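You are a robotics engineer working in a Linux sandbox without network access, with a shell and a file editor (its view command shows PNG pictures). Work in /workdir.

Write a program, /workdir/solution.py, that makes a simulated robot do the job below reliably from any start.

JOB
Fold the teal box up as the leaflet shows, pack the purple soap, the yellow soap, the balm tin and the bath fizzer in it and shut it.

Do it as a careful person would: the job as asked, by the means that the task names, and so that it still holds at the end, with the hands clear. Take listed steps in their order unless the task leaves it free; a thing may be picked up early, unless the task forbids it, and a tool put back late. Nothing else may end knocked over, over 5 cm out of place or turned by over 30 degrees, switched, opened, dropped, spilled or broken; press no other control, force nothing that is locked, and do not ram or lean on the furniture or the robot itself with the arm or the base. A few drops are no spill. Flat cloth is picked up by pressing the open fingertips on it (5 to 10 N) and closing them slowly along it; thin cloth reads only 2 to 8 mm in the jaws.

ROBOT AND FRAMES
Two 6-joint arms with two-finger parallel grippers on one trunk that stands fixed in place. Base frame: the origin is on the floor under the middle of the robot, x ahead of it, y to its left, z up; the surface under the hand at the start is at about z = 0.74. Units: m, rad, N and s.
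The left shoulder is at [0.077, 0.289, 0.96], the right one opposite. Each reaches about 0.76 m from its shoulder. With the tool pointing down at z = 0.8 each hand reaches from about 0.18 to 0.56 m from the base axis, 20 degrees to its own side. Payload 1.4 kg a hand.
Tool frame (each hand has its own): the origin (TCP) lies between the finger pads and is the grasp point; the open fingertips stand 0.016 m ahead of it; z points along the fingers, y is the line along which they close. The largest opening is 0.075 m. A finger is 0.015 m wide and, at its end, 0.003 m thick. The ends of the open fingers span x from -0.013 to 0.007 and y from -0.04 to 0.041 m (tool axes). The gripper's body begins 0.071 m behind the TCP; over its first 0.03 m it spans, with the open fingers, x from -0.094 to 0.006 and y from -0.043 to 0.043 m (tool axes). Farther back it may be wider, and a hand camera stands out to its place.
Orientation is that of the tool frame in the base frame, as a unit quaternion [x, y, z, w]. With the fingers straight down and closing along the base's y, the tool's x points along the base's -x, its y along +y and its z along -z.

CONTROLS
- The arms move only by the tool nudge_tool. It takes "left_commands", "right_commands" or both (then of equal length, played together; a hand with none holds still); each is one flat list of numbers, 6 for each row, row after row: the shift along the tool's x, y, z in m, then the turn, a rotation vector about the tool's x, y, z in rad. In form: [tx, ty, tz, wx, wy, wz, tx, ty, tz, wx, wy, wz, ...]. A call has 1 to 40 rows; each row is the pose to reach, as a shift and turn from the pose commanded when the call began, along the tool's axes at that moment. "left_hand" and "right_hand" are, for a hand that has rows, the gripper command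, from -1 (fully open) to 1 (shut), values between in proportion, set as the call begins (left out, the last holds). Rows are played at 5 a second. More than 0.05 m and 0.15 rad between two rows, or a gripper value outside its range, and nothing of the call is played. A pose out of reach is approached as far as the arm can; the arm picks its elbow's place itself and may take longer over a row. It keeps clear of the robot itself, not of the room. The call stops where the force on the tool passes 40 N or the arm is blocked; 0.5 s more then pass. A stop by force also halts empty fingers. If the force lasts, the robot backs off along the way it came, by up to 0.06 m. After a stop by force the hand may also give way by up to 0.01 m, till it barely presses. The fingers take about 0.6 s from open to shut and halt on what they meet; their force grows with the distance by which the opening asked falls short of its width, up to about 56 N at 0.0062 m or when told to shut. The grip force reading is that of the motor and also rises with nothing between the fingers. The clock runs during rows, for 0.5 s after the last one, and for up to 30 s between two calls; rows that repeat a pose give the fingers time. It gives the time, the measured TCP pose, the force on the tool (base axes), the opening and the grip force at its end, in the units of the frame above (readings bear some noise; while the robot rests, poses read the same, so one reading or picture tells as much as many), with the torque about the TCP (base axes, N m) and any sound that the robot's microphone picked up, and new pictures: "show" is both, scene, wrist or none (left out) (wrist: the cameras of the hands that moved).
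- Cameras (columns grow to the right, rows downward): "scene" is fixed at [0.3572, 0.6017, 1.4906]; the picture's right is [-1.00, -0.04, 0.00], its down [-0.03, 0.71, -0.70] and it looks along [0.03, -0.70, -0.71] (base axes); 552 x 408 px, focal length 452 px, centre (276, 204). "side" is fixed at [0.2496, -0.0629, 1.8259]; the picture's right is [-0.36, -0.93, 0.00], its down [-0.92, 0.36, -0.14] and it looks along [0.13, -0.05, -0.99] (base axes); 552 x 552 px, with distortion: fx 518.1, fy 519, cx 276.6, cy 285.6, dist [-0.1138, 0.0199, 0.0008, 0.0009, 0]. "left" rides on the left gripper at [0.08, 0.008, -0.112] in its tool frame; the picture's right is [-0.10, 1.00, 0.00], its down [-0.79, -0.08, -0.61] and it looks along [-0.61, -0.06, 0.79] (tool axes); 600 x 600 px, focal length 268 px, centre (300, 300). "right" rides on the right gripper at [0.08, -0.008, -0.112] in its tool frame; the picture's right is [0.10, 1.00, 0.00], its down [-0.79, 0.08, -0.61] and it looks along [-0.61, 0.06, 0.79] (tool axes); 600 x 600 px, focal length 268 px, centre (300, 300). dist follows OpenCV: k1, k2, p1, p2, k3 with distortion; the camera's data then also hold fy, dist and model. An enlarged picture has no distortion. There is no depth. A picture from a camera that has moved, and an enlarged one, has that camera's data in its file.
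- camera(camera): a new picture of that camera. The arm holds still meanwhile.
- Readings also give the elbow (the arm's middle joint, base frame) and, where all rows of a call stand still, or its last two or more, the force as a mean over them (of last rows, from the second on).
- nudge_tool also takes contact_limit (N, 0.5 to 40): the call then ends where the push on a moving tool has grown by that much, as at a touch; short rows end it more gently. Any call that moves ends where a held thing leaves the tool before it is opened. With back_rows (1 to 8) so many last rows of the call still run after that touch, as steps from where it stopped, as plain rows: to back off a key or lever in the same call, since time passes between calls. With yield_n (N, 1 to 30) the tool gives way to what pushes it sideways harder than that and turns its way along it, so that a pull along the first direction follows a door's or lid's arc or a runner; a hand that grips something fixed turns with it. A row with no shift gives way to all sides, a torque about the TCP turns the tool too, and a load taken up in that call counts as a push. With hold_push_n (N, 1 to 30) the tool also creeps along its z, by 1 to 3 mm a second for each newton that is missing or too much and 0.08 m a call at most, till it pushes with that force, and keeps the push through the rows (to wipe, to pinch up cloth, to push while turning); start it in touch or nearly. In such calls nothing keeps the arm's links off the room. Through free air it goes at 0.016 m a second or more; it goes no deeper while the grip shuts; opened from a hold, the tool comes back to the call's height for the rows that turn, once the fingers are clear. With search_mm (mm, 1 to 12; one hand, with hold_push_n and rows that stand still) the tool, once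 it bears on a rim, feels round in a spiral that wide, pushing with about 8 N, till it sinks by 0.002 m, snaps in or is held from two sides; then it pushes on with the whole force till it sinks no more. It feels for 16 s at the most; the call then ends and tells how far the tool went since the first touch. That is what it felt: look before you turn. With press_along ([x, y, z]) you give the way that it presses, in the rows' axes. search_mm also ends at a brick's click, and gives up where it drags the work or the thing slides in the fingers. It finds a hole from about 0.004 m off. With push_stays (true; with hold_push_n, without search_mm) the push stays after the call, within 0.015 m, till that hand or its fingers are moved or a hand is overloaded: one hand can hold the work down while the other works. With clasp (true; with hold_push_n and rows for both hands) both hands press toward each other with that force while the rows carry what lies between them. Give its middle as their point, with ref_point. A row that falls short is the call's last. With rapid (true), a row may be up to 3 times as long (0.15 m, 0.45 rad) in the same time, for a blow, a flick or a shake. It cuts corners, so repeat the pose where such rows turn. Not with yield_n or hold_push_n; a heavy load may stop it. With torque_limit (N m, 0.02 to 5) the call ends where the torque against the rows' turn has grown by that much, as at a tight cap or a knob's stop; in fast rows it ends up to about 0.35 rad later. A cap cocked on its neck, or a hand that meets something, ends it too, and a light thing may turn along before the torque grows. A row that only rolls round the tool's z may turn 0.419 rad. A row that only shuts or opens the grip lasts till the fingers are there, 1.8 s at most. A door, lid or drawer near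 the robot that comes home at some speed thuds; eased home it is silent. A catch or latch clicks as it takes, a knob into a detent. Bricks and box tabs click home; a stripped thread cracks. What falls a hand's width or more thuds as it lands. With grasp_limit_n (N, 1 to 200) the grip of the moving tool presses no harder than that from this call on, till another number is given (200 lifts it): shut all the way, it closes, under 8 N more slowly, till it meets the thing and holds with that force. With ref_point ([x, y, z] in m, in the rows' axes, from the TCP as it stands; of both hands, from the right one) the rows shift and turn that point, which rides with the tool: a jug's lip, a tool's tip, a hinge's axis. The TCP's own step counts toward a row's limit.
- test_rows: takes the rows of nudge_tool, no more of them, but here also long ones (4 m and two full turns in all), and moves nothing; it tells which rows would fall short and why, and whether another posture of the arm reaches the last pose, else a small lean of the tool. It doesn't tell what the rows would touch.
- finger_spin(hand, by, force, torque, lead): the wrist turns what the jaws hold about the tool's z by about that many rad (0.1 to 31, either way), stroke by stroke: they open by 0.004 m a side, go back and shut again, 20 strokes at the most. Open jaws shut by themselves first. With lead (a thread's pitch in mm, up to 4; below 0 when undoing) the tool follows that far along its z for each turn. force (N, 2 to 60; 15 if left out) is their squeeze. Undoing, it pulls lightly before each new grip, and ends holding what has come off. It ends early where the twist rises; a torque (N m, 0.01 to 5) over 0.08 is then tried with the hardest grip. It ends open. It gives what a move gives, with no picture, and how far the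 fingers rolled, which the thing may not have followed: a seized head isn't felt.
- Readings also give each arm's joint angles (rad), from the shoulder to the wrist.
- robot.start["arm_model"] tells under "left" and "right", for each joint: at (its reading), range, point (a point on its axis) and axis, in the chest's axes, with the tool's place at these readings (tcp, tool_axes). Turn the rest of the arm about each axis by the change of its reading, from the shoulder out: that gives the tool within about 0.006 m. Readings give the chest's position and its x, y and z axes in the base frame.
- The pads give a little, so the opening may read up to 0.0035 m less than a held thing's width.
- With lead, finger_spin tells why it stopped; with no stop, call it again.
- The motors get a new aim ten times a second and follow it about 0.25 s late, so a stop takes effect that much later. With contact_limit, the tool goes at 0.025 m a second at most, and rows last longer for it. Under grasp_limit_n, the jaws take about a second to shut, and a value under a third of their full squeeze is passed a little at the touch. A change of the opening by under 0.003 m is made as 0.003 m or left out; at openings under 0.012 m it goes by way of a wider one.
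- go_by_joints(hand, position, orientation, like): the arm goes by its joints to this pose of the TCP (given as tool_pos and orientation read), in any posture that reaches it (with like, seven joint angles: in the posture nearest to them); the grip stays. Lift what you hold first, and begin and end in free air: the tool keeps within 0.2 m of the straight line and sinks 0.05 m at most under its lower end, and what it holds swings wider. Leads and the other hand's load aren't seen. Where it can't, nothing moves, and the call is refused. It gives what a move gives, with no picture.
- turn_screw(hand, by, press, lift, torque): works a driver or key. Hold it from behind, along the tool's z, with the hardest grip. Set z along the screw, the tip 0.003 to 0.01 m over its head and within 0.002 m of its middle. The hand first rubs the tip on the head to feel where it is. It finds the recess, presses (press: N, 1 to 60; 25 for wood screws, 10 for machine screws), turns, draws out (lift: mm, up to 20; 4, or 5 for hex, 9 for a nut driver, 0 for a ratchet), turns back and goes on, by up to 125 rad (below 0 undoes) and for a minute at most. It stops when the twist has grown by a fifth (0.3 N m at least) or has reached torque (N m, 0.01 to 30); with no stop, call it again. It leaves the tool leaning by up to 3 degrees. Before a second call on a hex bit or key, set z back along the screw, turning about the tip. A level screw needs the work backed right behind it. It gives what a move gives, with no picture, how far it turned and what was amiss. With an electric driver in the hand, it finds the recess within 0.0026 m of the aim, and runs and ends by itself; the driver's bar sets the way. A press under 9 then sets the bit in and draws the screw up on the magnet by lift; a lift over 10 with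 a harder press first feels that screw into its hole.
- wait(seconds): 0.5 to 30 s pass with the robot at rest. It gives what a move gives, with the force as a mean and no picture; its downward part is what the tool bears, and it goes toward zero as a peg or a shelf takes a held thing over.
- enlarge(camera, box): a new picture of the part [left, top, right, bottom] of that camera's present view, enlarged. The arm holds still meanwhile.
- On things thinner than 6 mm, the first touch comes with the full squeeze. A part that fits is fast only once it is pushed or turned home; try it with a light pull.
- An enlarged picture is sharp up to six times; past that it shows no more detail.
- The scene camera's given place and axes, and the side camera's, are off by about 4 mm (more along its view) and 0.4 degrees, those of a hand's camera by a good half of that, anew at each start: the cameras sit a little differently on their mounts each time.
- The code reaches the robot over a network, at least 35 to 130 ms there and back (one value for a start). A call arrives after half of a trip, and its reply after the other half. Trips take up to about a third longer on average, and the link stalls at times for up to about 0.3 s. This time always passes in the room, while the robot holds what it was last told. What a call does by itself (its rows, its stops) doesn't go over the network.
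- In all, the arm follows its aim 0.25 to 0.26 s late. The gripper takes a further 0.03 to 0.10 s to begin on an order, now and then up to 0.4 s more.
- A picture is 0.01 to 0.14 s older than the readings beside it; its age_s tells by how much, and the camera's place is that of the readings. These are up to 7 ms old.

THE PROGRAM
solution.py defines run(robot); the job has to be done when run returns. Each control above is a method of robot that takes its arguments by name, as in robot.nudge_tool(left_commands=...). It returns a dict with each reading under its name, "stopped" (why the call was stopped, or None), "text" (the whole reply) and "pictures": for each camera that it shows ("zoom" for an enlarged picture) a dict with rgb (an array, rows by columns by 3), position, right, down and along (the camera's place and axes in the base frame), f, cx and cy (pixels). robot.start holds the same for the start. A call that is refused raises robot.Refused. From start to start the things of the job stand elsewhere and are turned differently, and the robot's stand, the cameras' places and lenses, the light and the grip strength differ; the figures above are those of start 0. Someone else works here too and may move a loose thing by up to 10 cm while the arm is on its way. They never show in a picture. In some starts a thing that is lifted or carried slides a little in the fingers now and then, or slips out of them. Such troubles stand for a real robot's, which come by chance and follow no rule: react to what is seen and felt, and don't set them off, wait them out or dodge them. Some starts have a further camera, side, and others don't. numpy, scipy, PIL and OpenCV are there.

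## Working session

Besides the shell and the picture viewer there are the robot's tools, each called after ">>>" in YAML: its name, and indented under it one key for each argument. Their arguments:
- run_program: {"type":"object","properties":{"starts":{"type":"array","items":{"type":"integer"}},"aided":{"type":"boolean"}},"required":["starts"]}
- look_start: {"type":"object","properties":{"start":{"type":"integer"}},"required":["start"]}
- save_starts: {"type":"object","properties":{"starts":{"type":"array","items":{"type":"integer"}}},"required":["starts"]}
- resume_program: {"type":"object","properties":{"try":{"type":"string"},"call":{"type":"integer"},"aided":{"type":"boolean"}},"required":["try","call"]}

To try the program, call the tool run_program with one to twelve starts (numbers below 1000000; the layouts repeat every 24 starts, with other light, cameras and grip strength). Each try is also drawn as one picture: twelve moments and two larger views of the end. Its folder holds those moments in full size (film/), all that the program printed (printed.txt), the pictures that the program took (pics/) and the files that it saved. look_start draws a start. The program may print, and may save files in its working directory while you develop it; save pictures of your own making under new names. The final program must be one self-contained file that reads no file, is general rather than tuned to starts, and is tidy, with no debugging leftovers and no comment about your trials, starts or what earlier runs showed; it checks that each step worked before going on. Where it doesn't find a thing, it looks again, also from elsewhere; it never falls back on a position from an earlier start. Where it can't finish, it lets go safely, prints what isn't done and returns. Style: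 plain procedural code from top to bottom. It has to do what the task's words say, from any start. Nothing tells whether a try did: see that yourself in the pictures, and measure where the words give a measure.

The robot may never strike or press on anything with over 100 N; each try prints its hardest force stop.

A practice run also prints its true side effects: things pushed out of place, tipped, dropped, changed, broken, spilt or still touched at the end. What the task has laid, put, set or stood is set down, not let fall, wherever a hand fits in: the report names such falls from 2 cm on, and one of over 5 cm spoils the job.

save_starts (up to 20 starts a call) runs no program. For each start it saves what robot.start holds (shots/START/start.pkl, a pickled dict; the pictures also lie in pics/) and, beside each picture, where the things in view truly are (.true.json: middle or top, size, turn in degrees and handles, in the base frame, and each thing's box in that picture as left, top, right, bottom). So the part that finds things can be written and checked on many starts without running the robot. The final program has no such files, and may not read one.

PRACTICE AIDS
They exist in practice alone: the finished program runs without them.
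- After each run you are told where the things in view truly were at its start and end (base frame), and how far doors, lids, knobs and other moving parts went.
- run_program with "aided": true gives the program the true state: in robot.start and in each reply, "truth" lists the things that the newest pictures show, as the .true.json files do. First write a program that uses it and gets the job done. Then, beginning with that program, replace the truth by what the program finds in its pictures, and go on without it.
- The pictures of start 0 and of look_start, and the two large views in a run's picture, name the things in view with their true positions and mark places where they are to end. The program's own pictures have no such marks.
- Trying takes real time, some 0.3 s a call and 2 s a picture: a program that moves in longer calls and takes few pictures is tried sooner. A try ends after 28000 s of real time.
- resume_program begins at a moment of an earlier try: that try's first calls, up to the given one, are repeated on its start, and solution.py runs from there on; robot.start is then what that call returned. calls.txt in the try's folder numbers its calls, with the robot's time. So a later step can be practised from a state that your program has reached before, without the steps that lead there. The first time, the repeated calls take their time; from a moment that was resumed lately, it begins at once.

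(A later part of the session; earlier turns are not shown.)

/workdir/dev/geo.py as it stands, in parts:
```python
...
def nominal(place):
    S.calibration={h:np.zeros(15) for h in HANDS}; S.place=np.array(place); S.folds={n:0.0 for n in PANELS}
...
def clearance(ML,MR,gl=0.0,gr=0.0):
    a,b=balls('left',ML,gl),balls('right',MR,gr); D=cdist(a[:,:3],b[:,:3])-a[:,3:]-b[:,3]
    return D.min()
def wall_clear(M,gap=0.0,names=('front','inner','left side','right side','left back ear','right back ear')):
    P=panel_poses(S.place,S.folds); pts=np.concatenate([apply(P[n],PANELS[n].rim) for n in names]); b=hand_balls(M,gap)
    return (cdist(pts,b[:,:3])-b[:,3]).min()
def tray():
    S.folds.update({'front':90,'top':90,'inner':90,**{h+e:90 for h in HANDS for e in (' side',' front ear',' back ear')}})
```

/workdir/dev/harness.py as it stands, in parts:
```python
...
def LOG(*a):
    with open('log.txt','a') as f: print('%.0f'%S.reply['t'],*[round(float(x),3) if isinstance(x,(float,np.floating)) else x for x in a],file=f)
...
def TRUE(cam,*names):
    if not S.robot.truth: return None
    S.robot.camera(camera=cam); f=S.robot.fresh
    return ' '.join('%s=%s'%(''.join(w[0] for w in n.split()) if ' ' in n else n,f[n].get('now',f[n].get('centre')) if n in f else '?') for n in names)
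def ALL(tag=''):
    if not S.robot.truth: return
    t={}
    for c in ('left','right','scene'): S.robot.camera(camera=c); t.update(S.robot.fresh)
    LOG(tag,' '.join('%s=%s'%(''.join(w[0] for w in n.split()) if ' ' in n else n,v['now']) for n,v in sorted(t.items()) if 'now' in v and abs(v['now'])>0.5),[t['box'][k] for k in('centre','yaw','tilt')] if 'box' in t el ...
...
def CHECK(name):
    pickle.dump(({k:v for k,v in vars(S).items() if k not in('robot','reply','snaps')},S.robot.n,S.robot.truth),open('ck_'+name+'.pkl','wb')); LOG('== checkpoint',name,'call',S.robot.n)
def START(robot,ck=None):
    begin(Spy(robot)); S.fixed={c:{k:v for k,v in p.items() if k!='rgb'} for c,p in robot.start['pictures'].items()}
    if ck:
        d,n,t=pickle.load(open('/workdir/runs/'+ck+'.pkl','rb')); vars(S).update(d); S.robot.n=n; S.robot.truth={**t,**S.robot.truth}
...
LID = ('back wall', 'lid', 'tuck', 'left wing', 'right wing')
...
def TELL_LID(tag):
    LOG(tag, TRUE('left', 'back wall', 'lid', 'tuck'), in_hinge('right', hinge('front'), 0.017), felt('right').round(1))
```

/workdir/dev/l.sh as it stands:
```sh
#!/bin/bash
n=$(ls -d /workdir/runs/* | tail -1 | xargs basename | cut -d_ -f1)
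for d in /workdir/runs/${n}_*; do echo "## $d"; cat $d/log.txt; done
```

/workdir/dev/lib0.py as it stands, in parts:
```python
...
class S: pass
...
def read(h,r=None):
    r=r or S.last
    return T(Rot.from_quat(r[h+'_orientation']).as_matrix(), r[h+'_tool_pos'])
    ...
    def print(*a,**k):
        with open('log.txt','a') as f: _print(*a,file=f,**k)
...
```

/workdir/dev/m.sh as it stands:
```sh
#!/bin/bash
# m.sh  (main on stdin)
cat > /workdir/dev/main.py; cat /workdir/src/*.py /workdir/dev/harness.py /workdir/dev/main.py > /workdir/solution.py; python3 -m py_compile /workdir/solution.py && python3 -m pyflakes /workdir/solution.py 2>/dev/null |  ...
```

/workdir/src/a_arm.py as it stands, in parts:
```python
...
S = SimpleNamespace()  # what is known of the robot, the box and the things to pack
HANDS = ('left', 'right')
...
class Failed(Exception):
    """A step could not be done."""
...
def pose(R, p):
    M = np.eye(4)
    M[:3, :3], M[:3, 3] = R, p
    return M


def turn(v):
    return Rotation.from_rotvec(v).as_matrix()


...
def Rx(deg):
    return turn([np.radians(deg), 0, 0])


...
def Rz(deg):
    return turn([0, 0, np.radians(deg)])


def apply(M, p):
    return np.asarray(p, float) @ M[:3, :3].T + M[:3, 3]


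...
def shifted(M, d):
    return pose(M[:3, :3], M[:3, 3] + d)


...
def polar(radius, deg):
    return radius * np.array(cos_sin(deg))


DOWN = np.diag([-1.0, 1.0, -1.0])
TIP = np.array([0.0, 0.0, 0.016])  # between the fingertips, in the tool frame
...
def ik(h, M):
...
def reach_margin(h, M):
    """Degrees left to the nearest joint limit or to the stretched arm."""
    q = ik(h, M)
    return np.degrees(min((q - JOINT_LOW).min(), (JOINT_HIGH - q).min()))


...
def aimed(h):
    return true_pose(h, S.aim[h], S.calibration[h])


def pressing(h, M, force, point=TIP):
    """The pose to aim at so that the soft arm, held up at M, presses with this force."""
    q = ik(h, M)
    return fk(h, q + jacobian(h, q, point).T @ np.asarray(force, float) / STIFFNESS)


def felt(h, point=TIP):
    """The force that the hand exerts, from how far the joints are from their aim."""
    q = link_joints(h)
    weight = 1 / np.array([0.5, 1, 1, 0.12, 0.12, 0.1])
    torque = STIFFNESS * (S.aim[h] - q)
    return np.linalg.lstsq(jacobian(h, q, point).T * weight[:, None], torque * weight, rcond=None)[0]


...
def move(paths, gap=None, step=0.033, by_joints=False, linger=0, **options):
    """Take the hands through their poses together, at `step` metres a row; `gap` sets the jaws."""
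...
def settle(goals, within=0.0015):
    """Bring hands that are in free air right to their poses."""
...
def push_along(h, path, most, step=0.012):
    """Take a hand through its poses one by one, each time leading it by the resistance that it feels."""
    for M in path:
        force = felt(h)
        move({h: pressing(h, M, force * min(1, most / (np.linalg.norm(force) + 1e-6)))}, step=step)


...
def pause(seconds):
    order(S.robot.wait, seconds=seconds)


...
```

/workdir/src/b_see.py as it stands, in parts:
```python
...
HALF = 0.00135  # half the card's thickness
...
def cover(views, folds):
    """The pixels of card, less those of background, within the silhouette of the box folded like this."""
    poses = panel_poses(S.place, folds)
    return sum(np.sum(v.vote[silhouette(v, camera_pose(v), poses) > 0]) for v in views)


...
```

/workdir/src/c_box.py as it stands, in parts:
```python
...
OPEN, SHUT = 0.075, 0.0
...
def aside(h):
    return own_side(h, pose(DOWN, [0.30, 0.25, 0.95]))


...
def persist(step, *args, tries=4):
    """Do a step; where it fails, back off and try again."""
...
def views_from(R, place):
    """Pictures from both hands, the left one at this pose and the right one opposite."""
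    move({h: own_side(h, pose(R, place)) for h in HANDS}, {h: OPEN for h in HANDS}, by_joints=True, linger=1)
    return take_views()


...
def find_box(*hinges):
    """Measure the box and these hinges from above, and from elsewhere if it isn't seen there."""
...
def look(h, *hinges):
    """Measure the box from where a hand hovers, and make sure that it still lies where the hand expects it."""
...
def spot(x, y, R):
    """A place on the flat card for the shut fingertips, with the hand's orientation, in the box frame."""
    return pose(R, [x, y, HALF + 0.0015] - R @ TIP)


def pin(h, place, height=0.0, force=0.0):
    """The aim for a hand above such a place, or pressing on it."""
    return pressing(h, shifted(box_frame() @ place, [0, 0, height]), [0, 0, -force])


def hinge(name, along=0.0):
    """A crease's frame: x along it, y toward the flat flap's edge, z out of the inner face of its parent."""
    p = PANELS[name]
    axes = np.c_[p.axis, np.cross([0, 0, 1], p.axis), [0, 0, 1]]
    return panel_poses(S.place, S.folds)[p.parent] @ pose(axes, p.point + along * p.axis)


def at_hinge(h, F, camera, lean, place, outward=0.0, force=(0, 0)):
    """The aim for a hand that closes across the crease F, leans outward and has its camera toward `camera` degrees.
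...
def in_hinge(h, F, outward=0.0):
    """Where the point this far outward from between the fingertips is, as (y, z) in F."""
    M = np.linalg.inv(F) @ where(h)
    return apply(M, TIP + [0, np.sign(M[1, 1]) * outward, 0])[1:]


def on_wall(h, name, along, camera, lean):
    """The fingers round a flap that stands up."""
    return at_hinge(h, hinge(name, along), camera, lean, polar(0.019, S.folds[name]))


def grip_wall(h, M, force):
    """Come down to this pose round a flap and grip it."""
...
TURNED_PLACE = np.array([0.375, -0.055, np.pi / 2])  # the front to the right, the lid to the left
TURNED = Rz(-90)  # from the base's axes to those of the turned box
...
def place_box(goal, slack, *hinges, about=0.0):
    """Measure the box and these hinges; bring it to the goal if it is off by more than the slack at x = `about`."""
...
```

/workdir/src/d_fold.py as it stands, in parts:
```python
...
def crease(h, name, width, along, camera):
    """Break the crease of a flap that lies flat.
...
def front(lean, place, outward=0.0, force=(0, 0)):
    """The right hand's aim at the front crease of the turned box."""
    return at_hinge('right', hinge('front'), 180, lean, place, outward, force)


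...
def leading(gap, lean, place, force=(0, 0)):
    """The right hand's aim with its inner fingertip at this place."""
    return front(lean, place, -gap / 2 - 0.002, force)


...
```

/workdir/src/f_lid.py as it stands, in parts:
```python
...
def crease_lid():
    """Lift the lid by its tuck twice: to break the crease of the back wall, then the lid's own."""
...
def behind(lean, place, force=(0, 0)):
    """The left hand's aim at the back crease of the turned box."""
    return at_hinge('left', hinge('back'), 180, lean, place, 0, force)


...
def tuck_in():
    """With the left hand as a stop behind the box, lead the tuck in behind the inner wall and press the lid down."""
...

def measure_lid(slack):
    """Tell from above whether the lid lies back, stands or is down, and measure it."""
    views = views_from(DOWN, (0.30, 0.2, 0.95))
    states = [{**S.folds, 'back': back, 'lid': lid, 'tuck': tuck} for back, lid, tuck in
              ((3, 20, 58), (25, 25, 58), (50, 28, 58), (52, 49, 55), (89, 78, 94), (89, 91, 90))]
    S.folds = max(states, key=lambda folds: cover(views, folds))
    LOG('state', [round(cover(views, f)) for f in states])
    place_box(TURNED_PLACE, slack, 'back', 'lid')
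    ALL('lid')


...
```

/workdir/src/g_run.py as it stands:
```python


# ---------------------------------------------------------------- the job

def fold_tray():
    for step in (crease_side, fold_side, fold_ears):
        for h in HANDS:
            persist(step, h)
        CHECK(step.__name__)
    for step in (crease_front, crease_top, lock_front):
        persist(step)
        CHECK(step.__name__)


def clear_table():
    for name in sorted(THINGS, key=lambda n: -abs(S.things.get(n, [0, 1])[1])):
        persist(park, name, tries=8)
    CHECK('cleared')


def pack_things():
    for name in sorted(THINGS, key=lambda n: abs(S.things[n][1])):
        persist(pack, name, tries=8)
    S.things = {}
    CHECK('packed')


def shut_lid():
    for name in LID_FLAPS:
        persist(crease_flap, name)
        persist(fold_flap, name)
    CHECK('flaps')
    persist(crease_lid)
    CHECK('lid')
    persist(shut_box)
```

```bash
cd /workdir; cat > /tmp/g2.py <<'EOF'
exec(open('/workdir/dev/geo.py').read())
nominal((0.375,-0.06,1.58)); tray(); S.folds.update({'tuck':58,'left wing':92,'right wing':92})
grip=on_wall('left','tuck',0,180,30); F=hinge('back')
for share in (0.9,0.75):
 for lean in (14,20):
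  hold=pin('right',spot(0.071,0,TURNED@Rx(lean)@Rz(-25)@DOWN),0,20)
  for a in (0,30,46,55,62,70):
    tip=apply(F@pose(Rx(a),0)@np.linalg.inv(F),apply(grip,TIP)); R=turn(np.radians(share*a)*F[:3,0])@grip[:3,:3]
    M=pose(R,tip-R@TIP); C=pressing('left',M,F[:3,:3]@[0,*(polar(7,a)+polar(2,a+90))])
    S.folds['back']=a
    print(share,lean,a,'reach',round(reach_margin('left',C)),'arms',round(1000*clearance(C,hold)),'lid',round(1000*wall_clear(hold,0,('lid','left wing','right wing','tuck'))))
EOF
python3 /tmp/g2.py
```

```text
0.9 14 0 reach 56 arms 225 lid 70
0.9 14 30 reach 29 arms 166 lid 57
0.9 14 46 reach 9 arms 116 lid 43
0.9 14 55 reach -5 arms 88 lid 31
0.9 14 62 reach -20 arms 68 lid 21
0.9 14 70 reach -39 arms 48 lid 10
0.9 20 0 reach 56 arms 245 lid 81
0.9 20 30 reach 29 arms 186 lid 69
0.9 20 46 reach 9 arms 136 lid 57
0.9 20 55 reach -5 arms 108 lid 46
0.9 20 62 reach -20 arms 87 lid 36
0.9 20 70 reach -39 arms 66 lid 25
0.75 14 0 reach 56 arms 225 lid 70
0.75 14 30 reach 31 arms 172 lid 57
0.75 14 46 reach 14 arms 125 lid 43
0.75 14 55 reach 3 arms 99 lid 31
0.75 14 62 reach -7 arms 81 lid 21
0.75 14 70 reach -26 arms 62 lid 10
0.75 20 0 reach 56 arms 245 lid 81
0.75 20 30 reach 31 arms 193 lid 69
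0.75 20 46 reach 14 arms 146 lid 57
0.75 20 55 reach 3 arms 119 lid 46
0.75 20 62 reach -7 arms 100 lid 36
0.75 20 70 reach -26 arms 78 lid 25
```

```bash
cd /workdir; cat > /tmp/g2.py <<'EOF'
exec(open('/workdir/dev/geo.py').read())
nominal((0.375,-0.06,1.58)); tray(); S.folds.update({'tuck':58,'left wing':92,'right wing':92})
F=hinge('back')
for l0,share in ((30,0.75),(30,0.6),(40,0.75),(45,0.8)):
  grip=on_wall('left','tuck',0,180,l0)
  for a in (0,30,46,55,62):
    tip=apply(F@pose(Rx(a),0)@np.linalg.inv(F),apply(grip,TIP)); R=turn(np.radians(share*a)*F[:3,0])@grip[:3,:3]
    M=pose(R,tip-R@TIP); C=pressing('left',M,F[:3,:3]@[0,*(polar(7,a)+polar(2,a+90))])
    print(l0,share,a,'reach',round(reach_margin('left',C)),np.degrees(ik('left',C)).round(),np.degrees(ik('left',M)).round())
EOF
python3 /tmp/g2.py
```

```text
30 0.75 0 reach 56 [ -2.  37. 112.  31.  65.  -2.] [ -1.  37. 112.  31.  60.  -0.]
30 0.75 30 reach 31 [14. 24. 99. 56. 86. 15.] [ 15.  25. 100.  53.  83.  16.]
30 0.75 46 reach 14 [25. 28. 83. 73. 97. 25.] [26. 30. 83. 69. 94. 26.]
30 0.75 55 reach 3 [ 31.  34.  69.  84. 102.  32.] [ 31.  36.  70.  80. 100.  32.]
30 0.75 62 reach -7 [ 35.  42.  55.  95. 105.  36.] [ 36.  43.  56.  90. 103.  37.]
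30 0.6 0 reach 56 [ -2.  37. 112.  31.  65.  -2.] [ -1.  37. 112.  31.  60.  -0.]
30 0.6 30 reach 33 [ 12.  23. 101.  54.  82.  13.] [ 13.  24. 102.  51.  78.  14.]
30 0.6 46 reach 19 [22. 25. 87. 68. 90. 23.] [23. 27. 88. 65. 88. 23.]
30 0.6 55 reach 10 [28. 29. 76. 77. 94. 28.] [28. 31. 77. 74. 93. 29.]
30 0.6 62 reach 3 [32. 35. 65. 85. 97. 33.] [32. 36. 66. 81. 96. 33.]
40 0.75 0 reach 51 [ -7.  41. 111.  32.  54.  -7.] [ -5.  41. 111.  32.  50.  -6.]
40 0.75 30 reach 36 [  9.  23. 103.  51.  76.  11.] [ 10.  24. 103.  49.  73.  11.]
40 0.75 46 reach 21 [21. 24. 89. 66. 87. 21.] [21. 25. 89. 63. 85. 22.]
40 0.75 55 reach 12 [27. 28. 77. 75. 92. 28.] [28. 30. 78. 72. 91. 28.]
40 0.75 62 reach 3 [32. 34. 66. 84. 96. 32.] [32. 36. 67. 81. 95. 33.]
45 0.8 0 reach 46 [ -9.  43. 109.  33.  49. -10.] [ -7.  44. 110.  33.  45.  -9.]
45 0.8 30 reach 37 [  8.  23. 104.  50.  72.   9.] [  9.  24. 104.  48.  69.  10.]
45 0.8 46 reach 23 [19. 23. 90. 64. 84. 20.] [20. 25. 91. 62. 82. 21.]
45 0.8 55 reach 14 [26. 27. 79. 73. 90. 27.] [27. 29. 80. 71. 89. 27.]
45 0.8 62 reach 5 [31. 33. 68. 82. 95. 32.] [32. 35. 69. 79. 94. 32.]
```

```bash
cd /workdir; dev/m.sh <<'EOF'
def T(tag):
    S.robot.camera(camera='scene'); b=S.robot.fresh.get('box',{})
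    LOG(tag, TRUE('left', *LID), b.get('centre'), b.get('tilt'), in_hinge('left', hinge('back')), felt('left').round(1))
def crease_back():
    place_box(TURNED_PLACE, 0.02, 'tuck', 'back')
    hold = spot(0.071, 0, TURNED @ Rx(14) @ Rz(-25) @ DOWN)
    move({'right': pin('right', hold, 0.06)}, {'right': SHUT}, by_joints=True)
    grip_wall('left', on_wall('left', 'tuck', 0, 180, 35), 25)
    F, grip = hinge('back'), aimed('left')
    def swung(angle, pull=0):
        tip = apply(F @ pose(Rx(angle), 0) @ np.linalg.inv(F), apply(grip, TIP))
        R = turn(np.radians(0.65 * angle) * F[:3, 0]) @ grip[:3, :3]
        return pressing('left', pose(R, tip - R @ TIP), F[:3, :3] @ [0, *(polar(pull, angle) + polar(0.25 * pull, angle + 90))])
    move({'right': [pin('right', hold, 0.012), pin('right', hold), pin('right', hold, 0, 22)]}, step=0.015)
    for a,n in ((8,3),(18,7),(30,7),(42,7),(55,6)):
        move({'left': swung(a,n)}, step=0.015); T(a)
    pause(4); T('held')
    move({'left': [swung(45,2),swung(30),swung(18)]}, step=0.02)
    move({'right': [pin('right', hold), pin('right', hold, 0.07)]}, step=0.015)
    move({}, {'left': 0.05}, linger=2, grasp_limit_n=200)
    move({'left': shifted(aimed('left'), [0, 0, 0.06])})
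    S.folds.update(back=15)
    find_box('back'); ALL('back'); CHECK('back')
def raise_lid():
    move({'left': behind(45, (0.23, 0.13)), 'right': front(35, (0.008, 0.07))}, {h: SHUT for h in HANDS}, by_joints=True)
    move({'left': [behind(60, place) for place in ((0.235, 0.03), (0.2, 0.012), (0.16, 0.015))],
          'right': [front(35, (0.008, 0.012)), front(35, (0.008, 0)), front(35, (0.008, 0), force=(0, -20))]}, step=0.02)
    T('under')
    for lean, y, z, n in ((60, 0.125, 0.05, 0), (60, 0.09, 0.075, 0.5), (58, 0.05, 0.087, 1), (52, 0.02, 0.088, 1.2), (45, -0.005, 0.086, 1.5)):
        move({'left': behind(lean, (y, z), (-n, 0))}, step=0.015); T(y)
    for lean, y, z in ((40,-0.018,0.082),(36,-0.028,0.078),(36,-0.038,0.075),(36,-0.046,0.072)):
        push_along('left', [behind(lean,(y,z))], 8, 0.012); T(y)
    move({'left': behind(36, (in_hinge('left', hinge('back'))[0] - 0.004, 0.069), (-0.5, -2))}, step=0.01); T('rest')
    move({'right': [front(35, (0.008, 0.002)), front(25, (0.035, 0.02)), front(15, (0.035, 0.07))]}, step=0.02)
    move({'right': front(15, (0.04, 0.13))}, {'right': 0.034})
    S.folds.update(back=90, lid=55)
    look('right', 'lid')
    LOG('raised', S.place, S.folds['lid']); T('')
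    CHECK('raised')
def main(robot):
    START(robot,'077_start1/ck_flaps')
    crease_back(); raise_lid(); tuck_in(); measure_lid(np.inf)
    ALL('end')
EOF
```

```text
(no output)
```

>>> resume_program:
  try: "077_start1"
  call: 549
  aided: true

```text
start 1: the program ran to its end; ended at 895 s after 113 calls; force stops 0; side effects: none; picture: runs/079_start1/film.png
truly, at the start (base frame, m): teal box middle [0.417, 0.082, 0.741], turned -86.0 degrees; purple soap middle [0.517, 0.274, 0.751], turned 9.0 degrees; teal box inside top [0.418, 0.082, 0.743], turned -86.0 degrees; yellow soap middle [0.409, -0.383, 0.751], turned 153.0 degrees; balm tin middle [0.338, 0.294, 0.75], turned -80.0 degrees; bath fizzer middle [0.62, -0.145, 0.752], turned -24.0 degrees; teal box left front ear middle [0.309, 0.188, 0.741], turned to -0.0 degrees (shut 90.0, open 0.0); teal box left side middle [0.409, 0.194, 0.741], turned to 0.0 degrees (shut 90.0, open 0.0); teal box front wall middle [0.319, 0.075, 0.741], turned to -0.0 degrees (shut 90.0, open 0.0); teal box wall top middle [0.294, 0.074, 0.741], turned to -0.0 degrees (shut 90.0, open 0.0); teal box inner wall middle [0.269, 0.072, 0.741], turned to 0.0 degrees (shut 90.0, open 0.0); teal box left back ear middle [0.507, 0.2, 0.741], turned to 0.0 degrees (shut 90.0, open 0.0); teal box right front ear middle [0.324, -0.038, 0.741], turned to -0.0 degrees (shut 90.0, open 0.0); teal box back wall middle [0.515, 0.088, 0.741], turned to -0.0 degrees (shut 90.0, open 0.0); teal box right side middle [0.424, -0.031, 0.741], turned to 0.0 degrees (shut 90.0, open 0.0); teal box left lid wing middle [0.604, 0.197, 0.741], turned to 0.0 degrees (shut 90.0, open 0.0)
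truly, at the end (base frame, m): teal box middle [0.378, -0.066, 0.741], turned 2.0 degrees; purple soap middle [0.339, -0.032, 0.754], turned 2.0 degrees; teal box inside top [0.378, -0.064, 0.743], turned 2.0 degrees; yellow soap middle [0.413, -0.084, 0.754], turned -179.0 degrees; balm tin middle [0.418, -0.029, 0.753], turned -76.0 degrees; bath fizzer middle [0.338, -0.088, 0.755], turned -126.0 degrees; teal box wall top middle [0.38, -0.139, 0.785], turned to 89.5 degrees (shut 90.0, open 0.0); teal box left lid wing middle [0.291, -0.065, 0.769], turned to 93.3 degrees (shut 90.0, open 0.0); teal box lid flap middle [0.38, -0.131, 0.768], turned to 87.2 degrees (shut 90.0, open 0.0); teal box lid middle [0.377, -0.059, 0.785], turned to 92.2 degrees (shut 90.0, open 0.0); teal box left side middle [0.286, -0.069, 0.763], turned to 89.1 degrees (shut 90.0, open 0.0); teal box inner wall middle [0.38, -0.135, 0.763], turned to 89.6 degrees (shut 90.0, open 0.0); teal box front wall middle [0.38, -0.142, 0.763], turned to 89.3 degrees (shut 90.0, open 0.0); teal box left back ear middle [0.308, 0.005, 0.763], turned to 89.3 degrees (shut 90.0, open 0.0); teal box back wall middle [0.375, 0.012, 0.763], turned to 87.3 degrees (shut 90.0, open 0.0); teal box right lid wing middle [0.464, -0.059, 0.769], turned to 92.4 degrees (shut 90.0, open 0.0)
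truly, parts that move: teal box left front ear turns from 90 (shut) to 0 (open) degrees: -0 at the start, -0 to 89.5 on the way, 89.5 at the end; teal box left side turns from 90 (shut) to 0 (open) degrees: 0 at the start, 0 to 89.1 on the way, 89.1 at the end; teal box front wall turns from 90 (shut) to 0 (open) degrees: -0 at the start, -0 to 89.3 on the way, 89.3 at the end; teal box wall top turns from 90 (shut) to 0 (open) degrees: -0 at the start, -0 to 90 on the way, 89.5 at the end; teal box inner wall turns from 90 (shut) to 0 (open) degrees: 0 at the start, 0 to 89.6 on the way, 89.6 at the end; teal box left back ear turns from 90 (shut) to 0 (open) degrees: 0 at the start, 0 to 90.1 on the way, 89.3 at the end; teal box right front ear turns from 90 (shut) to 0 (open) degrees: -0 at the start, -0 to -0 on the way, -0 at the end; teal box back wall turns from 90 (shut) to 0 (open) degrees: -0 at the start, -0.1 to 90.6 on the way, 87.3 at the end
```

```bash
cd /workdir; dev/l.sh | cut -c1-200
```

```text
## /workdir/runs/079_start1
800 found [ 0.3751 -0.0628  1.5982] {'tuck': 60, 'back': 0}
810 gripped 0.002
814 8 bw=5.6 lid=3.9 tuck=51.1 lw=93.3 rw=92.4 [0.377, -0.061, 0.741] 0 [0.1953 0.0442] [-0.1  1.8  0.4]
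816 18 bw=12.9 lid=8.1 tuck=46.1 lw=93.3 rw=92.4 [0.377, -0.061, 0.741] 0 [0.1863 0.0784] [-0.1  4.5  2.6]
818 30 bw=20.2 lid=13.8 tuck=40.9 lw=93.3 rw=92.4 [0.377, -0.061, 0.741] 0 [0.1671 0.1143] [-0.1  3.7  3.5]
819 42 bw=24.5 lid=24.3 tuck=34.4 lw=93.3 rw=92.4 [0.377, -0.061, 0.741] 0 [0.1385 0.1463] [0.1 2.9 5.2]
821 55 bw=41.3 lid=19.5 tuck=31.0 lw=93.3 rw=92.4 [0.377, -0.061, 0.741] 0 [0.103  0.1753] [0.2 1.3 4. ]
826 held bw=41.6 lid=19.1 tuck=31.1 lw=93.3 rw=92.4 [0.377, -0.061, 0.741] 0 [0.1032 0.1754] [0.1 1.2 4.1]
836 found [ 0.3751 -0.0606  1.5976] {'back': 19}
836 back bw=13.5 fw=89.3 iw=89.6 lbe=83.8 ls=89.1 lw=93.3 lid=5.8 rw=92.4 tuck=48.2 wt=89.5 [[0.377, -0.061, 0.741], 2.0, 0]
836 == checkpoint back call 585
842 under bw=13.5 lid=5.8 tuck=48.2 lw=93.3 rw=92.4 [0.377, -0.061, 0.741] 0 [0.1601 0.0135] [-0.6  0.3  0.4]
844 0.125 bw=21.1 lid=9.4 tuck=48.2 lw=93.3 rw=92.4 [0.377, -0.062, 0.741] 0 [0.1266 0.0491] [ 0.1 -1.  -0.3]
846 0.09 bw=30.3 lid=16.1 tuck=48.2 lw=93.3 rw=92.4 [0.377, -0.066, 0.741] 0 [0.0886 0.0777] [-0.1  0.4 -0.1]
847 0.05 bw=44.4 lid=18.6 tuck=48.2 lw=93.3 rw=92.4 [0.377, -0.066, 0.741] 0 [0.0525 0.0831] [ 0.3 -1.6  0.3]
848 0.02 bw=62.2 lid=19.5 tuck=48.2 lw=93.3 rw=92.4 [0.377, -0.066, 0.741] 0 [0.0205 0.0879] [ 0.3 -1.5  0. ]
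850 -0.005 bw=80.0 lid=18.4 tuck=48.2 lw=93.3 rw=92.4 [0.377, -0.066, 0.741] 0 [-0.0064  0.0894] [ 0.2 -1.5 -0.2]
851 -0.018 bw=89.3 lid=17.8 tuck=48.2 lw=93.3 rw=92.4 [0.377, -0.066, 0.741] 0 [-0.0192  0.0832] [-0.1 -0.9 -0.3]
853 -0.028 bw=90.6 lid=21.4 tuck=48.2 lw=93.3 rw=92.4 [0.377, -0.066, 0.741] 0 [-0.0212  0.0752] [ 0.4 -2.9 -1. ]
854 -0.038 bw=90.6 lid=39.4 tuck=48.2 lw=93.3 rw=92.4 [0.377, -0.066, 0.742] 0 [-0.0313  0.0712] [ 0.6 -4.3 -0.9]
855 -0.046 bw=90.6 lid=54.1 tuck=48.2 lw=93.3 rw=92.4 [0.377, -0.066, 0.741] 0 [-0.049   0.0735] [ 0.7 -3.3 -0.3]
857 rest bw=90.6 lid=58.4 tuck=48.2 lw=93.3 rw=92.4 [0.377, -0.066, 0.741] 0 [-0.0518  0.0706] [ 0.2 -1.3 -2.5]
861 raised [ 0.3765 -0.0677  1.5929] 59.583
861  bw=90.6 lid=58.7 tuck=48.2 lw=93.3 rw=92.4 [0.377, -0.066, 0.741] 0 [-0.0447  0.0705] [ 0.2 -1.2 -2.4]
861 == checkpoint raised call 624
865 taken bw=90.6 lid=64.2 tuck=61.8 [-0.0061  0.0914] [0.1 0.4 0.4]
872 (25, 52) bw=88.4 lid=66.5 tuck=68.2 [-0.0093  0.089 ] [0.3 1.4 0.1]
873 (25, 66) bw=88.4 lid=66.0 tuck=83.0 [-0.0136  0.0863] [ 0.2  2.5 -0.9]
874 (24, 80) bw=88.4 lid=68.2 tuck=97.6 [-0.0177  0.0786] [ 0.1  3.  -0.8]
875 (22, 92) bw=88.4 lid=69.3 tuck=106.4 [-0.0201  0.0755] [ 0.1  3.9 -0.9]
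876 (19, 98) bw=88.3 lid=72.1 tuck=108.4 [-0.0211  0.0684] [ 0.2  4.4 -0.2]
877 (16, 100) bw=88.3 lid=74.5 tuck=111.5 [-0.0211  0.0629] [0.7 4.8 0.1]
879 (13, 100) bw=88.4 lid=76.9 tuck=112.9 [-0.0208  0.0567] [ 1.2  5.  -0. ]
880 (11.5, 98) bw=88.4 lid=78.5 tuck=113.3 [-0.0204  0.0532] [1.3 4.4 0.1]
887 down bw=88.2 lid=91.3 tuck=88.4 [0.0101 0.0373] [-0.4 -0.1  0.9]
892 state [-8105, -1963, -2209, -3835, 24285, 27147]
894 found [ 0.3754 -0.0669  1.5949] {'back': 87, 'lid': 91}
894 lid bw=87.3 fw=89.3 iw=89.6 lbe=89.3 ls=89.1 lw=93.3 lid=92.2 rw=92.4 tuck=87.2 wt=89.5 [[0.378, -0.066, 0.741], 2.0, 0]
894 end bw=87.3 fw=89.3 iw=89.6 lbe=89.3 ls=89.1 lw=93.3 lid=92.2 rw=92.4 tuck=87.2 wt=89.5 [[0.378, -0.066, 0.741], 2.0, 0]
```

View /workdir/runs/079_start1/film.png

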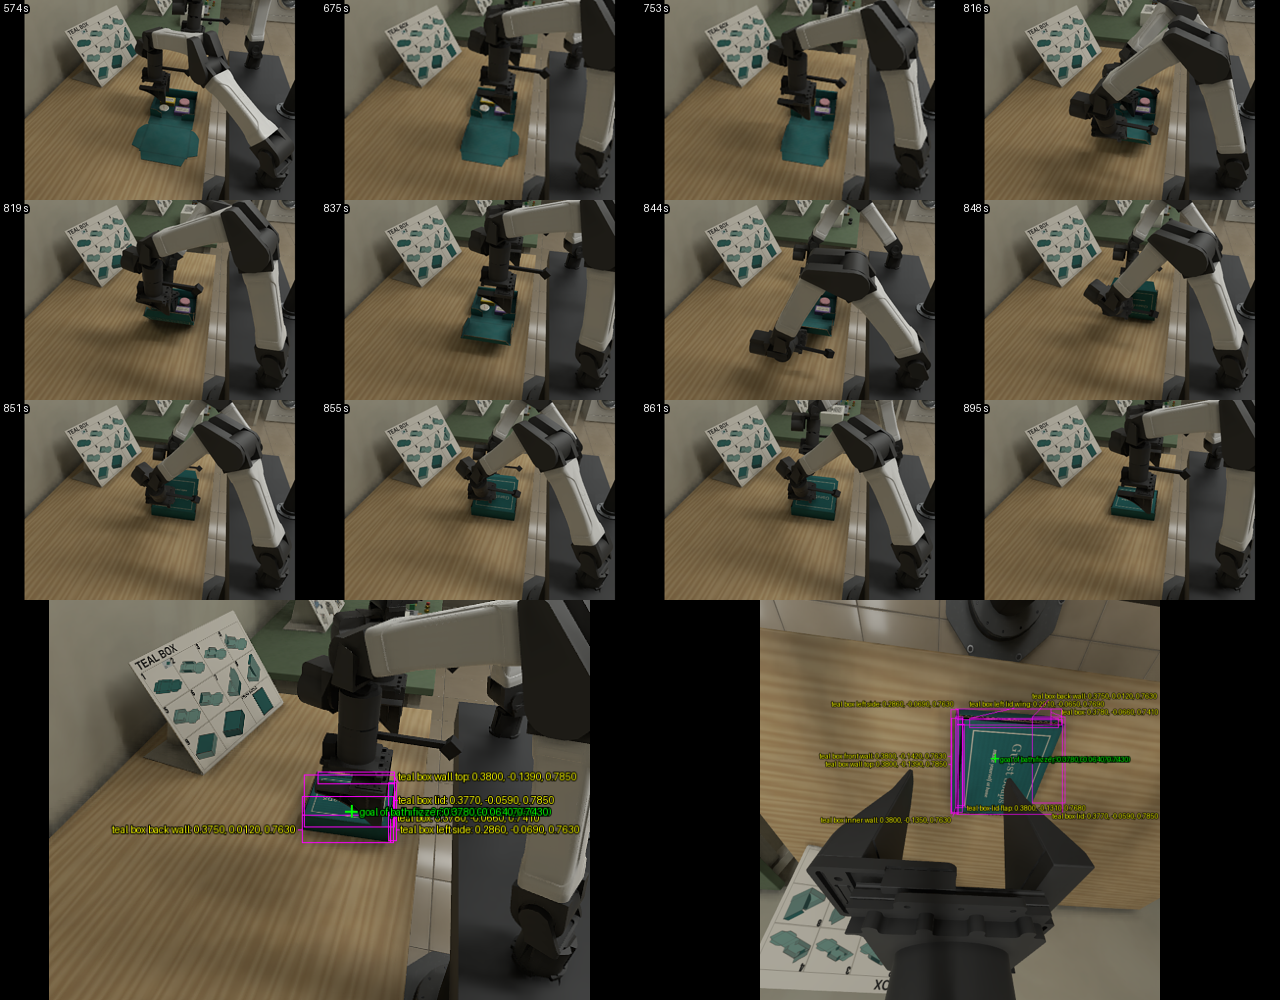

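```bash
cd /workdir; ls runs | tail -3; sed -n 1,40p src/f_lid.py; cat dev/main.py | head -5
```

```text
077_start1
078_start1
079_start1


# ---------------------------------------------------------------- the lid

# For each flap of the lid: where the box has to lie; the flap's width, the place along its crease and the camera's
# direction for the left hand; where the right hand holds the lid, how far and how long the flap is folded; and the
# least angle at which it must stay. The wings have to pass the sides by themselves; the tuck keeps some spring.
LID_FLAPS = {
    'right wing': SimpleNamespace(place=TURNED_PLACE + [-0.011, 0, 0], edge=(0.034, -0.21, 270), least=86,
                                  fold=(spot(0.15, 0.055, TURNED @ Rx(28) @ Rz(120) @ DOWN), 166, 5)),
    'left wing': SimpleNamespace(place=TURNED_PLACE + [0.002, -0.005, 0], edge=(0.034, 0.22, 90), least=86,
                                 fold=(spot(0.155, -0.06, TURNED @ Rx(28) @ Rz(30) @ DOWN), 166, 5)),
    'tuck': SimpleNamespace(place=TURNED_PLACE, edge=(0.035, 0, 180), least=45,
                            fold=(spot(0.165, 0, TURNED @ Rx(25) @ DOWN), 108, 0.5))}


def crease_flap(name):
    place_box(LID_FLAPS[name].place, 0.018, name, about=0.2)
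    if S.folds[name] < 7:
        crease('left', name, *LID_FLAPS[name].edge)


def fold_flap(name):
    flap = LID_FLAPS[name]
    place_box(flap.place, 0.015, name, about=0.2)
    move({'right': aside('right'), 'left': pose(Rz(flap.edge[2] - 180) @ DOWN, (0.38, 0.18, 0.9))}, by_joints=True)
    fold_over('left', name, *flap.edge, *flap.fold)
    if S.folds[name] < flap.least:
        raise Failed(f'the {name} does not stay in')


def crease_lid():
    """Lift the lid by its tuck twice: to break the crease of the back wall, then the lid's own."""
    place_box(TURNED_PLACE, 0.02, 'tuck', 'lid')
    if S.folds['lid'] > 12:
        return
    move({'right': aside('right')}, by_joints=True)
    grip_wall('left', on_wall('left', 'tuck', 0, 180, 30), 20)
    grip = aimed('left')

def T(tag):
    S.robot.camera(camera='scene'); b=S.robot.fresh.get('box',{})
    LOG(tag, TRUE('left', *LID), b.get('centre'), b.get('tilt'), in_hinge('left', hinge('back')), felt('left').round(1))
def crease_back():
    place_box(TURNED_PLACE, 0.02, 'tuck', 'back')
```

```bash
cd /workdir; python3 - <<'EOF'
p='src/f_lid.py'; s=open(p).read()
a=s.index('def crease_lid():')
s=s[:a]+'''def crease_back():
    """Lift the lid by its tuck to break the back wall's crease. A pull keeps the lid's own crease straight."""
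    place_box(TURNED_PLACE, 0.02, 'tuck', 'back')
    if S.folds['back'] > 9:
        return
    hold = spot(0.071, 0, TURNED @ Rx(14) @ Rz(-25) @ DOWN)
    move({'right': pin('right', hold, 0.06)}, {'right': SHUT}, by_joints=True)
    grip_wall('left', on_wall('left', 'tuck', 0, 180, 35), 28)
    F, grip = hinge('back'), aimed('left')

    def swung(angle, pull=0):
        tip = apply(F @ pose(Rx(angle), 0) @ np.linalg.inv(F), apply(grip, TIP))
        R = turn(np.radians(0.65 * angle) * F[:3, 0]) @ grip[:3, :3]
        return pressing('left', pose(R, tip - R @ TIP), F[:3, :3] @ [0, *polar(pull, angle + 14)])

    move({'right': [pin('right', hold, 0.012), pin('right', hold), pin('right', hold, 0, 24)]}, step=0.015)
    move({'left': [swung(angle, pull) for angle, pull in ((8, 3), (18, 8), (30, 10), (42, 10), (55, 7))]}, step=0.012)
    LOG('lifted', TRUE('left', *LID), felt('left').round(1))
    pause(2.5)
    move({'left': [swung(45, 2), swung(30), swung(18)]}, step=0.02)
    move({'right': [pin('right', hold), pin('right', hold, 0.07)]}, step=0.015)
    move({}, {'left': 0.05}, linger=2, grasp_limit_n=200)
    move({'left': shifted(aimed('left'), [0, 0, 0.06])})
    S.folds.update(back=15, tuck=50)
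    find_box('back')
    ALL('back')
    if S.folds['back'] < 9:
        raise Failed('the back wall could not be creased')


def behind(lean, place, force=(0, 0)):
    """The left hand's aim at the back crease of the turned box."""
    return at_hinge('left', hinge('back'), 180, lean, place, 0, force)


def raise_lid():
    """Get under the lid, stand the back wall up and push the lid over, with the right hand as a stop in front."""
    move({'left': behind(45, (0.23, 0.13)), 'right': front(35, (0.008, 0.07))}, {h: SHUT for h in HANDS}, by_joints=True)
    move({'left': [behind(60, place) for place in ((0.235, 0.03), (0.2, 0.012), (0.16, 0.015))],
          'right': [front(35, (0.008, 0.012)), front(35, (0.008, 0)), front(35, (0.008, 0), force=(0, -20))]}, step=0.02)
    move({'left': [behind(lean, (y, z), (-n, 0)) for lean, y, z, n in (
        (60, 0.125, 0.05, 0), (60, 0.09, 0.075, 0.5), (58, 0.05, 0.087, 1), (52, 0.02, 0.088, 1.2),
        (45, -0.005, 0.086, 1.5))]}, step=0.013)
    push_along('left', [behind(lean, (y, z)) for lean, y, z in (
        (40, -0.018, 0.082), (36, -0.028, 0.078), (36, -0.038, 0.075), (36, -0.046, 0.072))], 8)
    move({'left': behind(36, (in_hinge('left', hinge('back'))[0] - 0.002, 0.069), (-0.5, -2))}, step=0.01)
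    move({'right': [front(35, (0.008, 0.002)), front(25, (0.035, 0.02)), front(15, (0.035, 0.07))]}, step=0.02)
    move({'right': front(15, (0.04, 0.13))}, {'right': TUCK_GAP})
    S.folds.update(back=90, lid=55, tuck=50)
    look('right', 'lid')
    LOG('raised', S.place, S.folds['lid'], TRUE('left', *LID), in_hinge('left', hinge('back')), felt('left').round(1))
    if not 35 < S.folds['lid'] < 75:
        raise Failed('the lid does not lean over the box')


def tuck_in():
    """With the left hand as a stop behind the box, lead the tuck in behind the inner wall."""
    def on_tuck(tilt, slope, clear=0.0, force=0.0):
        """The outer fingertip on the tuck, the lid `tilt` degrees above level and the tuck `slope` degrees below."""
        corner = [-0.153, 0.044 + clear] + polar(0.143, tilt)
        lean = np.degrees(np.arcsin((polar(0.023, tilt + slope)[1] + HALF) / (TUCK_GAP + 0.002))) - tilt + 9
        return front(lean, corner + polar(0.023, -slope) + polar(HALF, 90 - slope), TUCK_GAP / 2, (-force, 0))

    tilt = 90 - S.folds['lid']
    move({'right': [on_tuck(tilt, 54 - tilt, 0.03), on_tuck(tilt, 54 - tilt, 0.008)]}, step=0.02)
    move({'right': [on_tuck(tilt, 60 - tilt), on_tuck(26, 42, 0, 0.5)]}, step=0.01)
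    TELL_LID('taken')
    move({'left': [behind(30, (0, 0.075)), behind(20, (0.025, 0.055)), behind(10, (0.02, 0.012)), behind(8, (0.006, 0.008))]},
         step=0.015)
    settle({'left': behind(8, (0.006, 0.008))})
    move({'left': [behind(8, (0.006, 0)), behind(8, (0.006, 0), (0, -20))]}, step=0.012)
    for tilt, slope in ((25, 52), (25, 66), (24, 80), (22, 92), (19, 98), (16, 100), (13, 100), (11.5, 98)):
        push_along('right', [on_tuck(tilt, slope, 0, 1)], 5.5, 0.008)
        TELL_LID((tilt, slope))
    move({'right': front(32, (0.012, 0.056), TUCK_GAP / 2)}, step=0.01)
    press_lid()
    move({'left': [behind(8, (0.009, 0.002)), behind(8, (0.03, 0.03)), behind(15, (0.09, 0.1))]}, step=0.015)


def press_lid():
    """Press the lid's front edge down, and keep it there while its creases settle."""
    move({'right': [leading(TUCK_GAP, 12, (-0.026, z)) for z in (0.072, 0.05)]}, step=0.01)
    push_along('right', [leading(TUCK_GAP, 12, (-0.026, z)) for z in (0.047, 0.045, 0.044)], 10, 0.005)
    TELL_LID('down')
    pause(4)
    move({'right': leading(TUCK_GAP, 12, (-0.02, 0.11))}, step=0.015)


def measure_lid(slack):
    """Tell from above whether the lid lies back, stands or is down. Gives the angle by which it is open."""
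    views = views_from(DOWN, (0.30, 0.2, 0.95))
    states = [{**S.folds, 'back': back, 'lid': lid, 'tuck': tuck} for back, lid, tuck in
              ((14, 6, 50), (30, 15, 50), (50, 28, 50), (52, 49, 55), (89, 78, 94), (89, 91, 90))]
    S.folds = max(states, key=lambda folds: cover(views, folds))
    LOG('state', [round(cover(views, f)) for f in states])
    place_box(TURNED_PLACE, slack, 'back', 'lid')
    ALL('lid')
    return 180 - S.folds['back'] - S.folds['lid']


def shut_box():
    ajar = measure_lid(np.inf)
    if ajar > 30:
        place_box(TURNED_PLACE, 0.03, 'back', 'lid')
        raise_lid()
        tuck_in()
    elif ajar > 5:
        move({'right': leading(TUCK_GAP, 12, (-0.026, 0.12)), 'left': aside('left')}, {'right': TUCK_GAP}, by_joints=True)
        press_lid()
    if measure_lid(np.inf) > 5:
        raise Failed('the lid does not stay shut')
'''
s=s.replace("def measure_lid(slack):","def measure_lid():").replace("    place_box(TURNED_PLACE, slack, 'back', 'lid')\n","    find_box('back', 'lid')\n").replace("measure_lid(np.inf)","measure_lid()")
s=s.replace('''

def crease_flap(name):''','''TUCK_GAP = 0.034  # the right hand's opening while it works on the lid


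def crease_flap(name):''',1).replace("0.5))}\nTUCK_GAP","0.5))}\nTUCK_GAP")
open(p,'w').write(s)
p='src/g_run.py'; s=open(p).read()
s=s.replace("persist(crease_lid)","persist(crease_back)")
open(p,'w').write(s)
EOF
sed -n 10,22p src/f_lid.py; for d in runs/068_*; do echo $d; grep -h "creased\|far\|set \|FAILED" $d/log.txt | head -10 | cut -c1-150; done
```

```text
                                  fold=(spot(0.15, 0.055, TURNED @ Rx(28) @ Rz(120) @ DOWN), 166, 5)),
    'left wing': SimpleNamespace(place=TURNED_PLACE + [0.002, -0.005, 0], edge=(0.034, 0.22, 90), least=86,
                                 fold=(spot(0.155, -0.06, TURNED @ Rx(28) @ Rz(30) @ DOWN), 166, 5)),
    'tuck': SimpleNamespace(place=TURNED_PLACE, edge=(0.035, 0, 180), least=45,
                            fold=(spot(0.165, 0, TURNED @ Rx(25) @ DOWN), 108, 0.5))}
TUCK_GAP = 0.034  # the right hand's opening while it works on the lid


def crease_flap(name):
    place_box(LID_FLAPS[name].place, 0.018, name, about=0.2)
    if S.folds[name] < 7:
        crease('left', name, *LID_FLAPS[name].edge)

runs/068_start0
161 creased left side 15.21 ls=13.5
183 creased right side 21.064 rs=13.7
202 far ls=135.3 [-0.0236  0.0257] [ 1.9 -3.5 -3.9] [  0.   -1.4 -23.6]
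214 set left side True 80.065 [ 0.41    0.0493 -0.06  ] ls=80.1
231 far rs=134.4 [-0.028   0.0249] [ 1.6  1.9 -4. ] [ -0.2  -0.1 -24.3]
243 set right side True 82.434 [ 0.4087  0.0546 -0.0587] rs=79.5
462 !!FAILED lock_front [] the tabs did not click home
504 !!FAILED lock_front [] the tabs did not click home
546 !!FAILED lock_front [] the tabs did not click home
588 !!FAILED lock_front [] the tabs did not click home
runs/068_start1
130 creased left side 15.936 ls=14.1
153 creased right side 18.998 rs=12.0
171 far ls=134.8 [-0.0255  0.0261] [ 0.6 -2.6 -3.8] [  0.8  -0.2 -24.1]
183 set left side True 81.296 [0.4112 0.0503 0.0093] ls=79.7
202 far rs=37.4 [-0.0183  0.0163] [-0.  -0.  -0.3] [ -0.8   0.2 -23.9]
213 set right side True 42.595 [0.4096 0.0555 0.0098] rs=37.4
213 !!FAILED fold_side ['right'] the right side does not stay up
234 far rs=134.3 [-0.0209  0.018 ] [ 0.7  6.3 -1.9] [ -1.    0.3 -23.8]
246 set right side True 78.668 [0.4138 0.0642 0.007 ] rs=79.3
469 !!FAILED lock_front [] the tabs did not click home
runs/068_start3
185 creased left side 17.32 ls=14.6
210 creased right side 19.346 rs=13.8
229 far ls=135.0 [-0.0237  0.0255] [ 0.8 -2.5 -6. ] [ -0.5  -0.8 -23.7]
241 set left side True 80.791 [0.4118 0.0501 0.0544] ls=79.7
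259 far rs=134.7 [-0.027   0.0273] [ 2.6  3.1 -4.8] [  0.2  -0.3 -24.4]
270 set right side True 81.679 [0.4115 0.0618 0.0587] rs=79.7
487 !!FAILED lock_front [] a move was cut short
531 !!FAILED lock_front [] the tabs did not click home
548 !!FAILED lock_front [] the card is not between the fingers
600 !!FAILED lock_front [] a move was cut short
runs/068_start4
41 !!FAILED park ['bath fizzer'] the bath fizzer is not between the fingers
51 !!FAILED park ['bath fizzer'] the bath fizzer has been moved
123 !!FAILED park ['balm tin'] the balm tin has been moved
201 creased left side 14.271 ls=12.8
226 creased right side 20.776 rs=13.6
244 far ls=135.7 [-0.0234  0.0257] [ 0.7 -3.6 -4.5] [ -0.8  -1.5 -24.4]
256 set left side True 80.658 [ 0.4137  0.0467 -0.0229] ls=80.3
273 far rs=15.8 [-0.0219  0.0202] [ 0.2 -0.1  0.2] [  0.3  -0.6 -24.4]
285 set right side True 16.938 [ 0.4108  0.0513 -0.0231] rs=15.8
285 !!FAILED fold_side ['right'] the right side does not stay up
runs/068_start7
61 !!FAILED park ['bath fizzer'] the bath fizzer has been moved
180 creased left side 16.139 ls=13.7
205 creased right side 19.559 rs=11.8
224 far ls=135.2 [-0.0227  0.0248] [ 1.8 -3.5 -4.7] [  0.8  -1.  -24.6]
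236 set left side True 80.026 [ 0.4034  0.0521 -0.0575] ls=80.0
254 far rs=134.7 [-0.0266  0.025 ] [ 0.5  2.7 -4. ] [ -0.6   0.8 -24.3]
266 set right side True 82.164 [ 0.4048  0.0648 -0.0571] rs=79.6
482 !!FAILED lock_front [] a move was cut short
526 !!FAILED lock_front [] the tabs did not click home
586 !!FAILED lock_front [] the tabs did not click home
```

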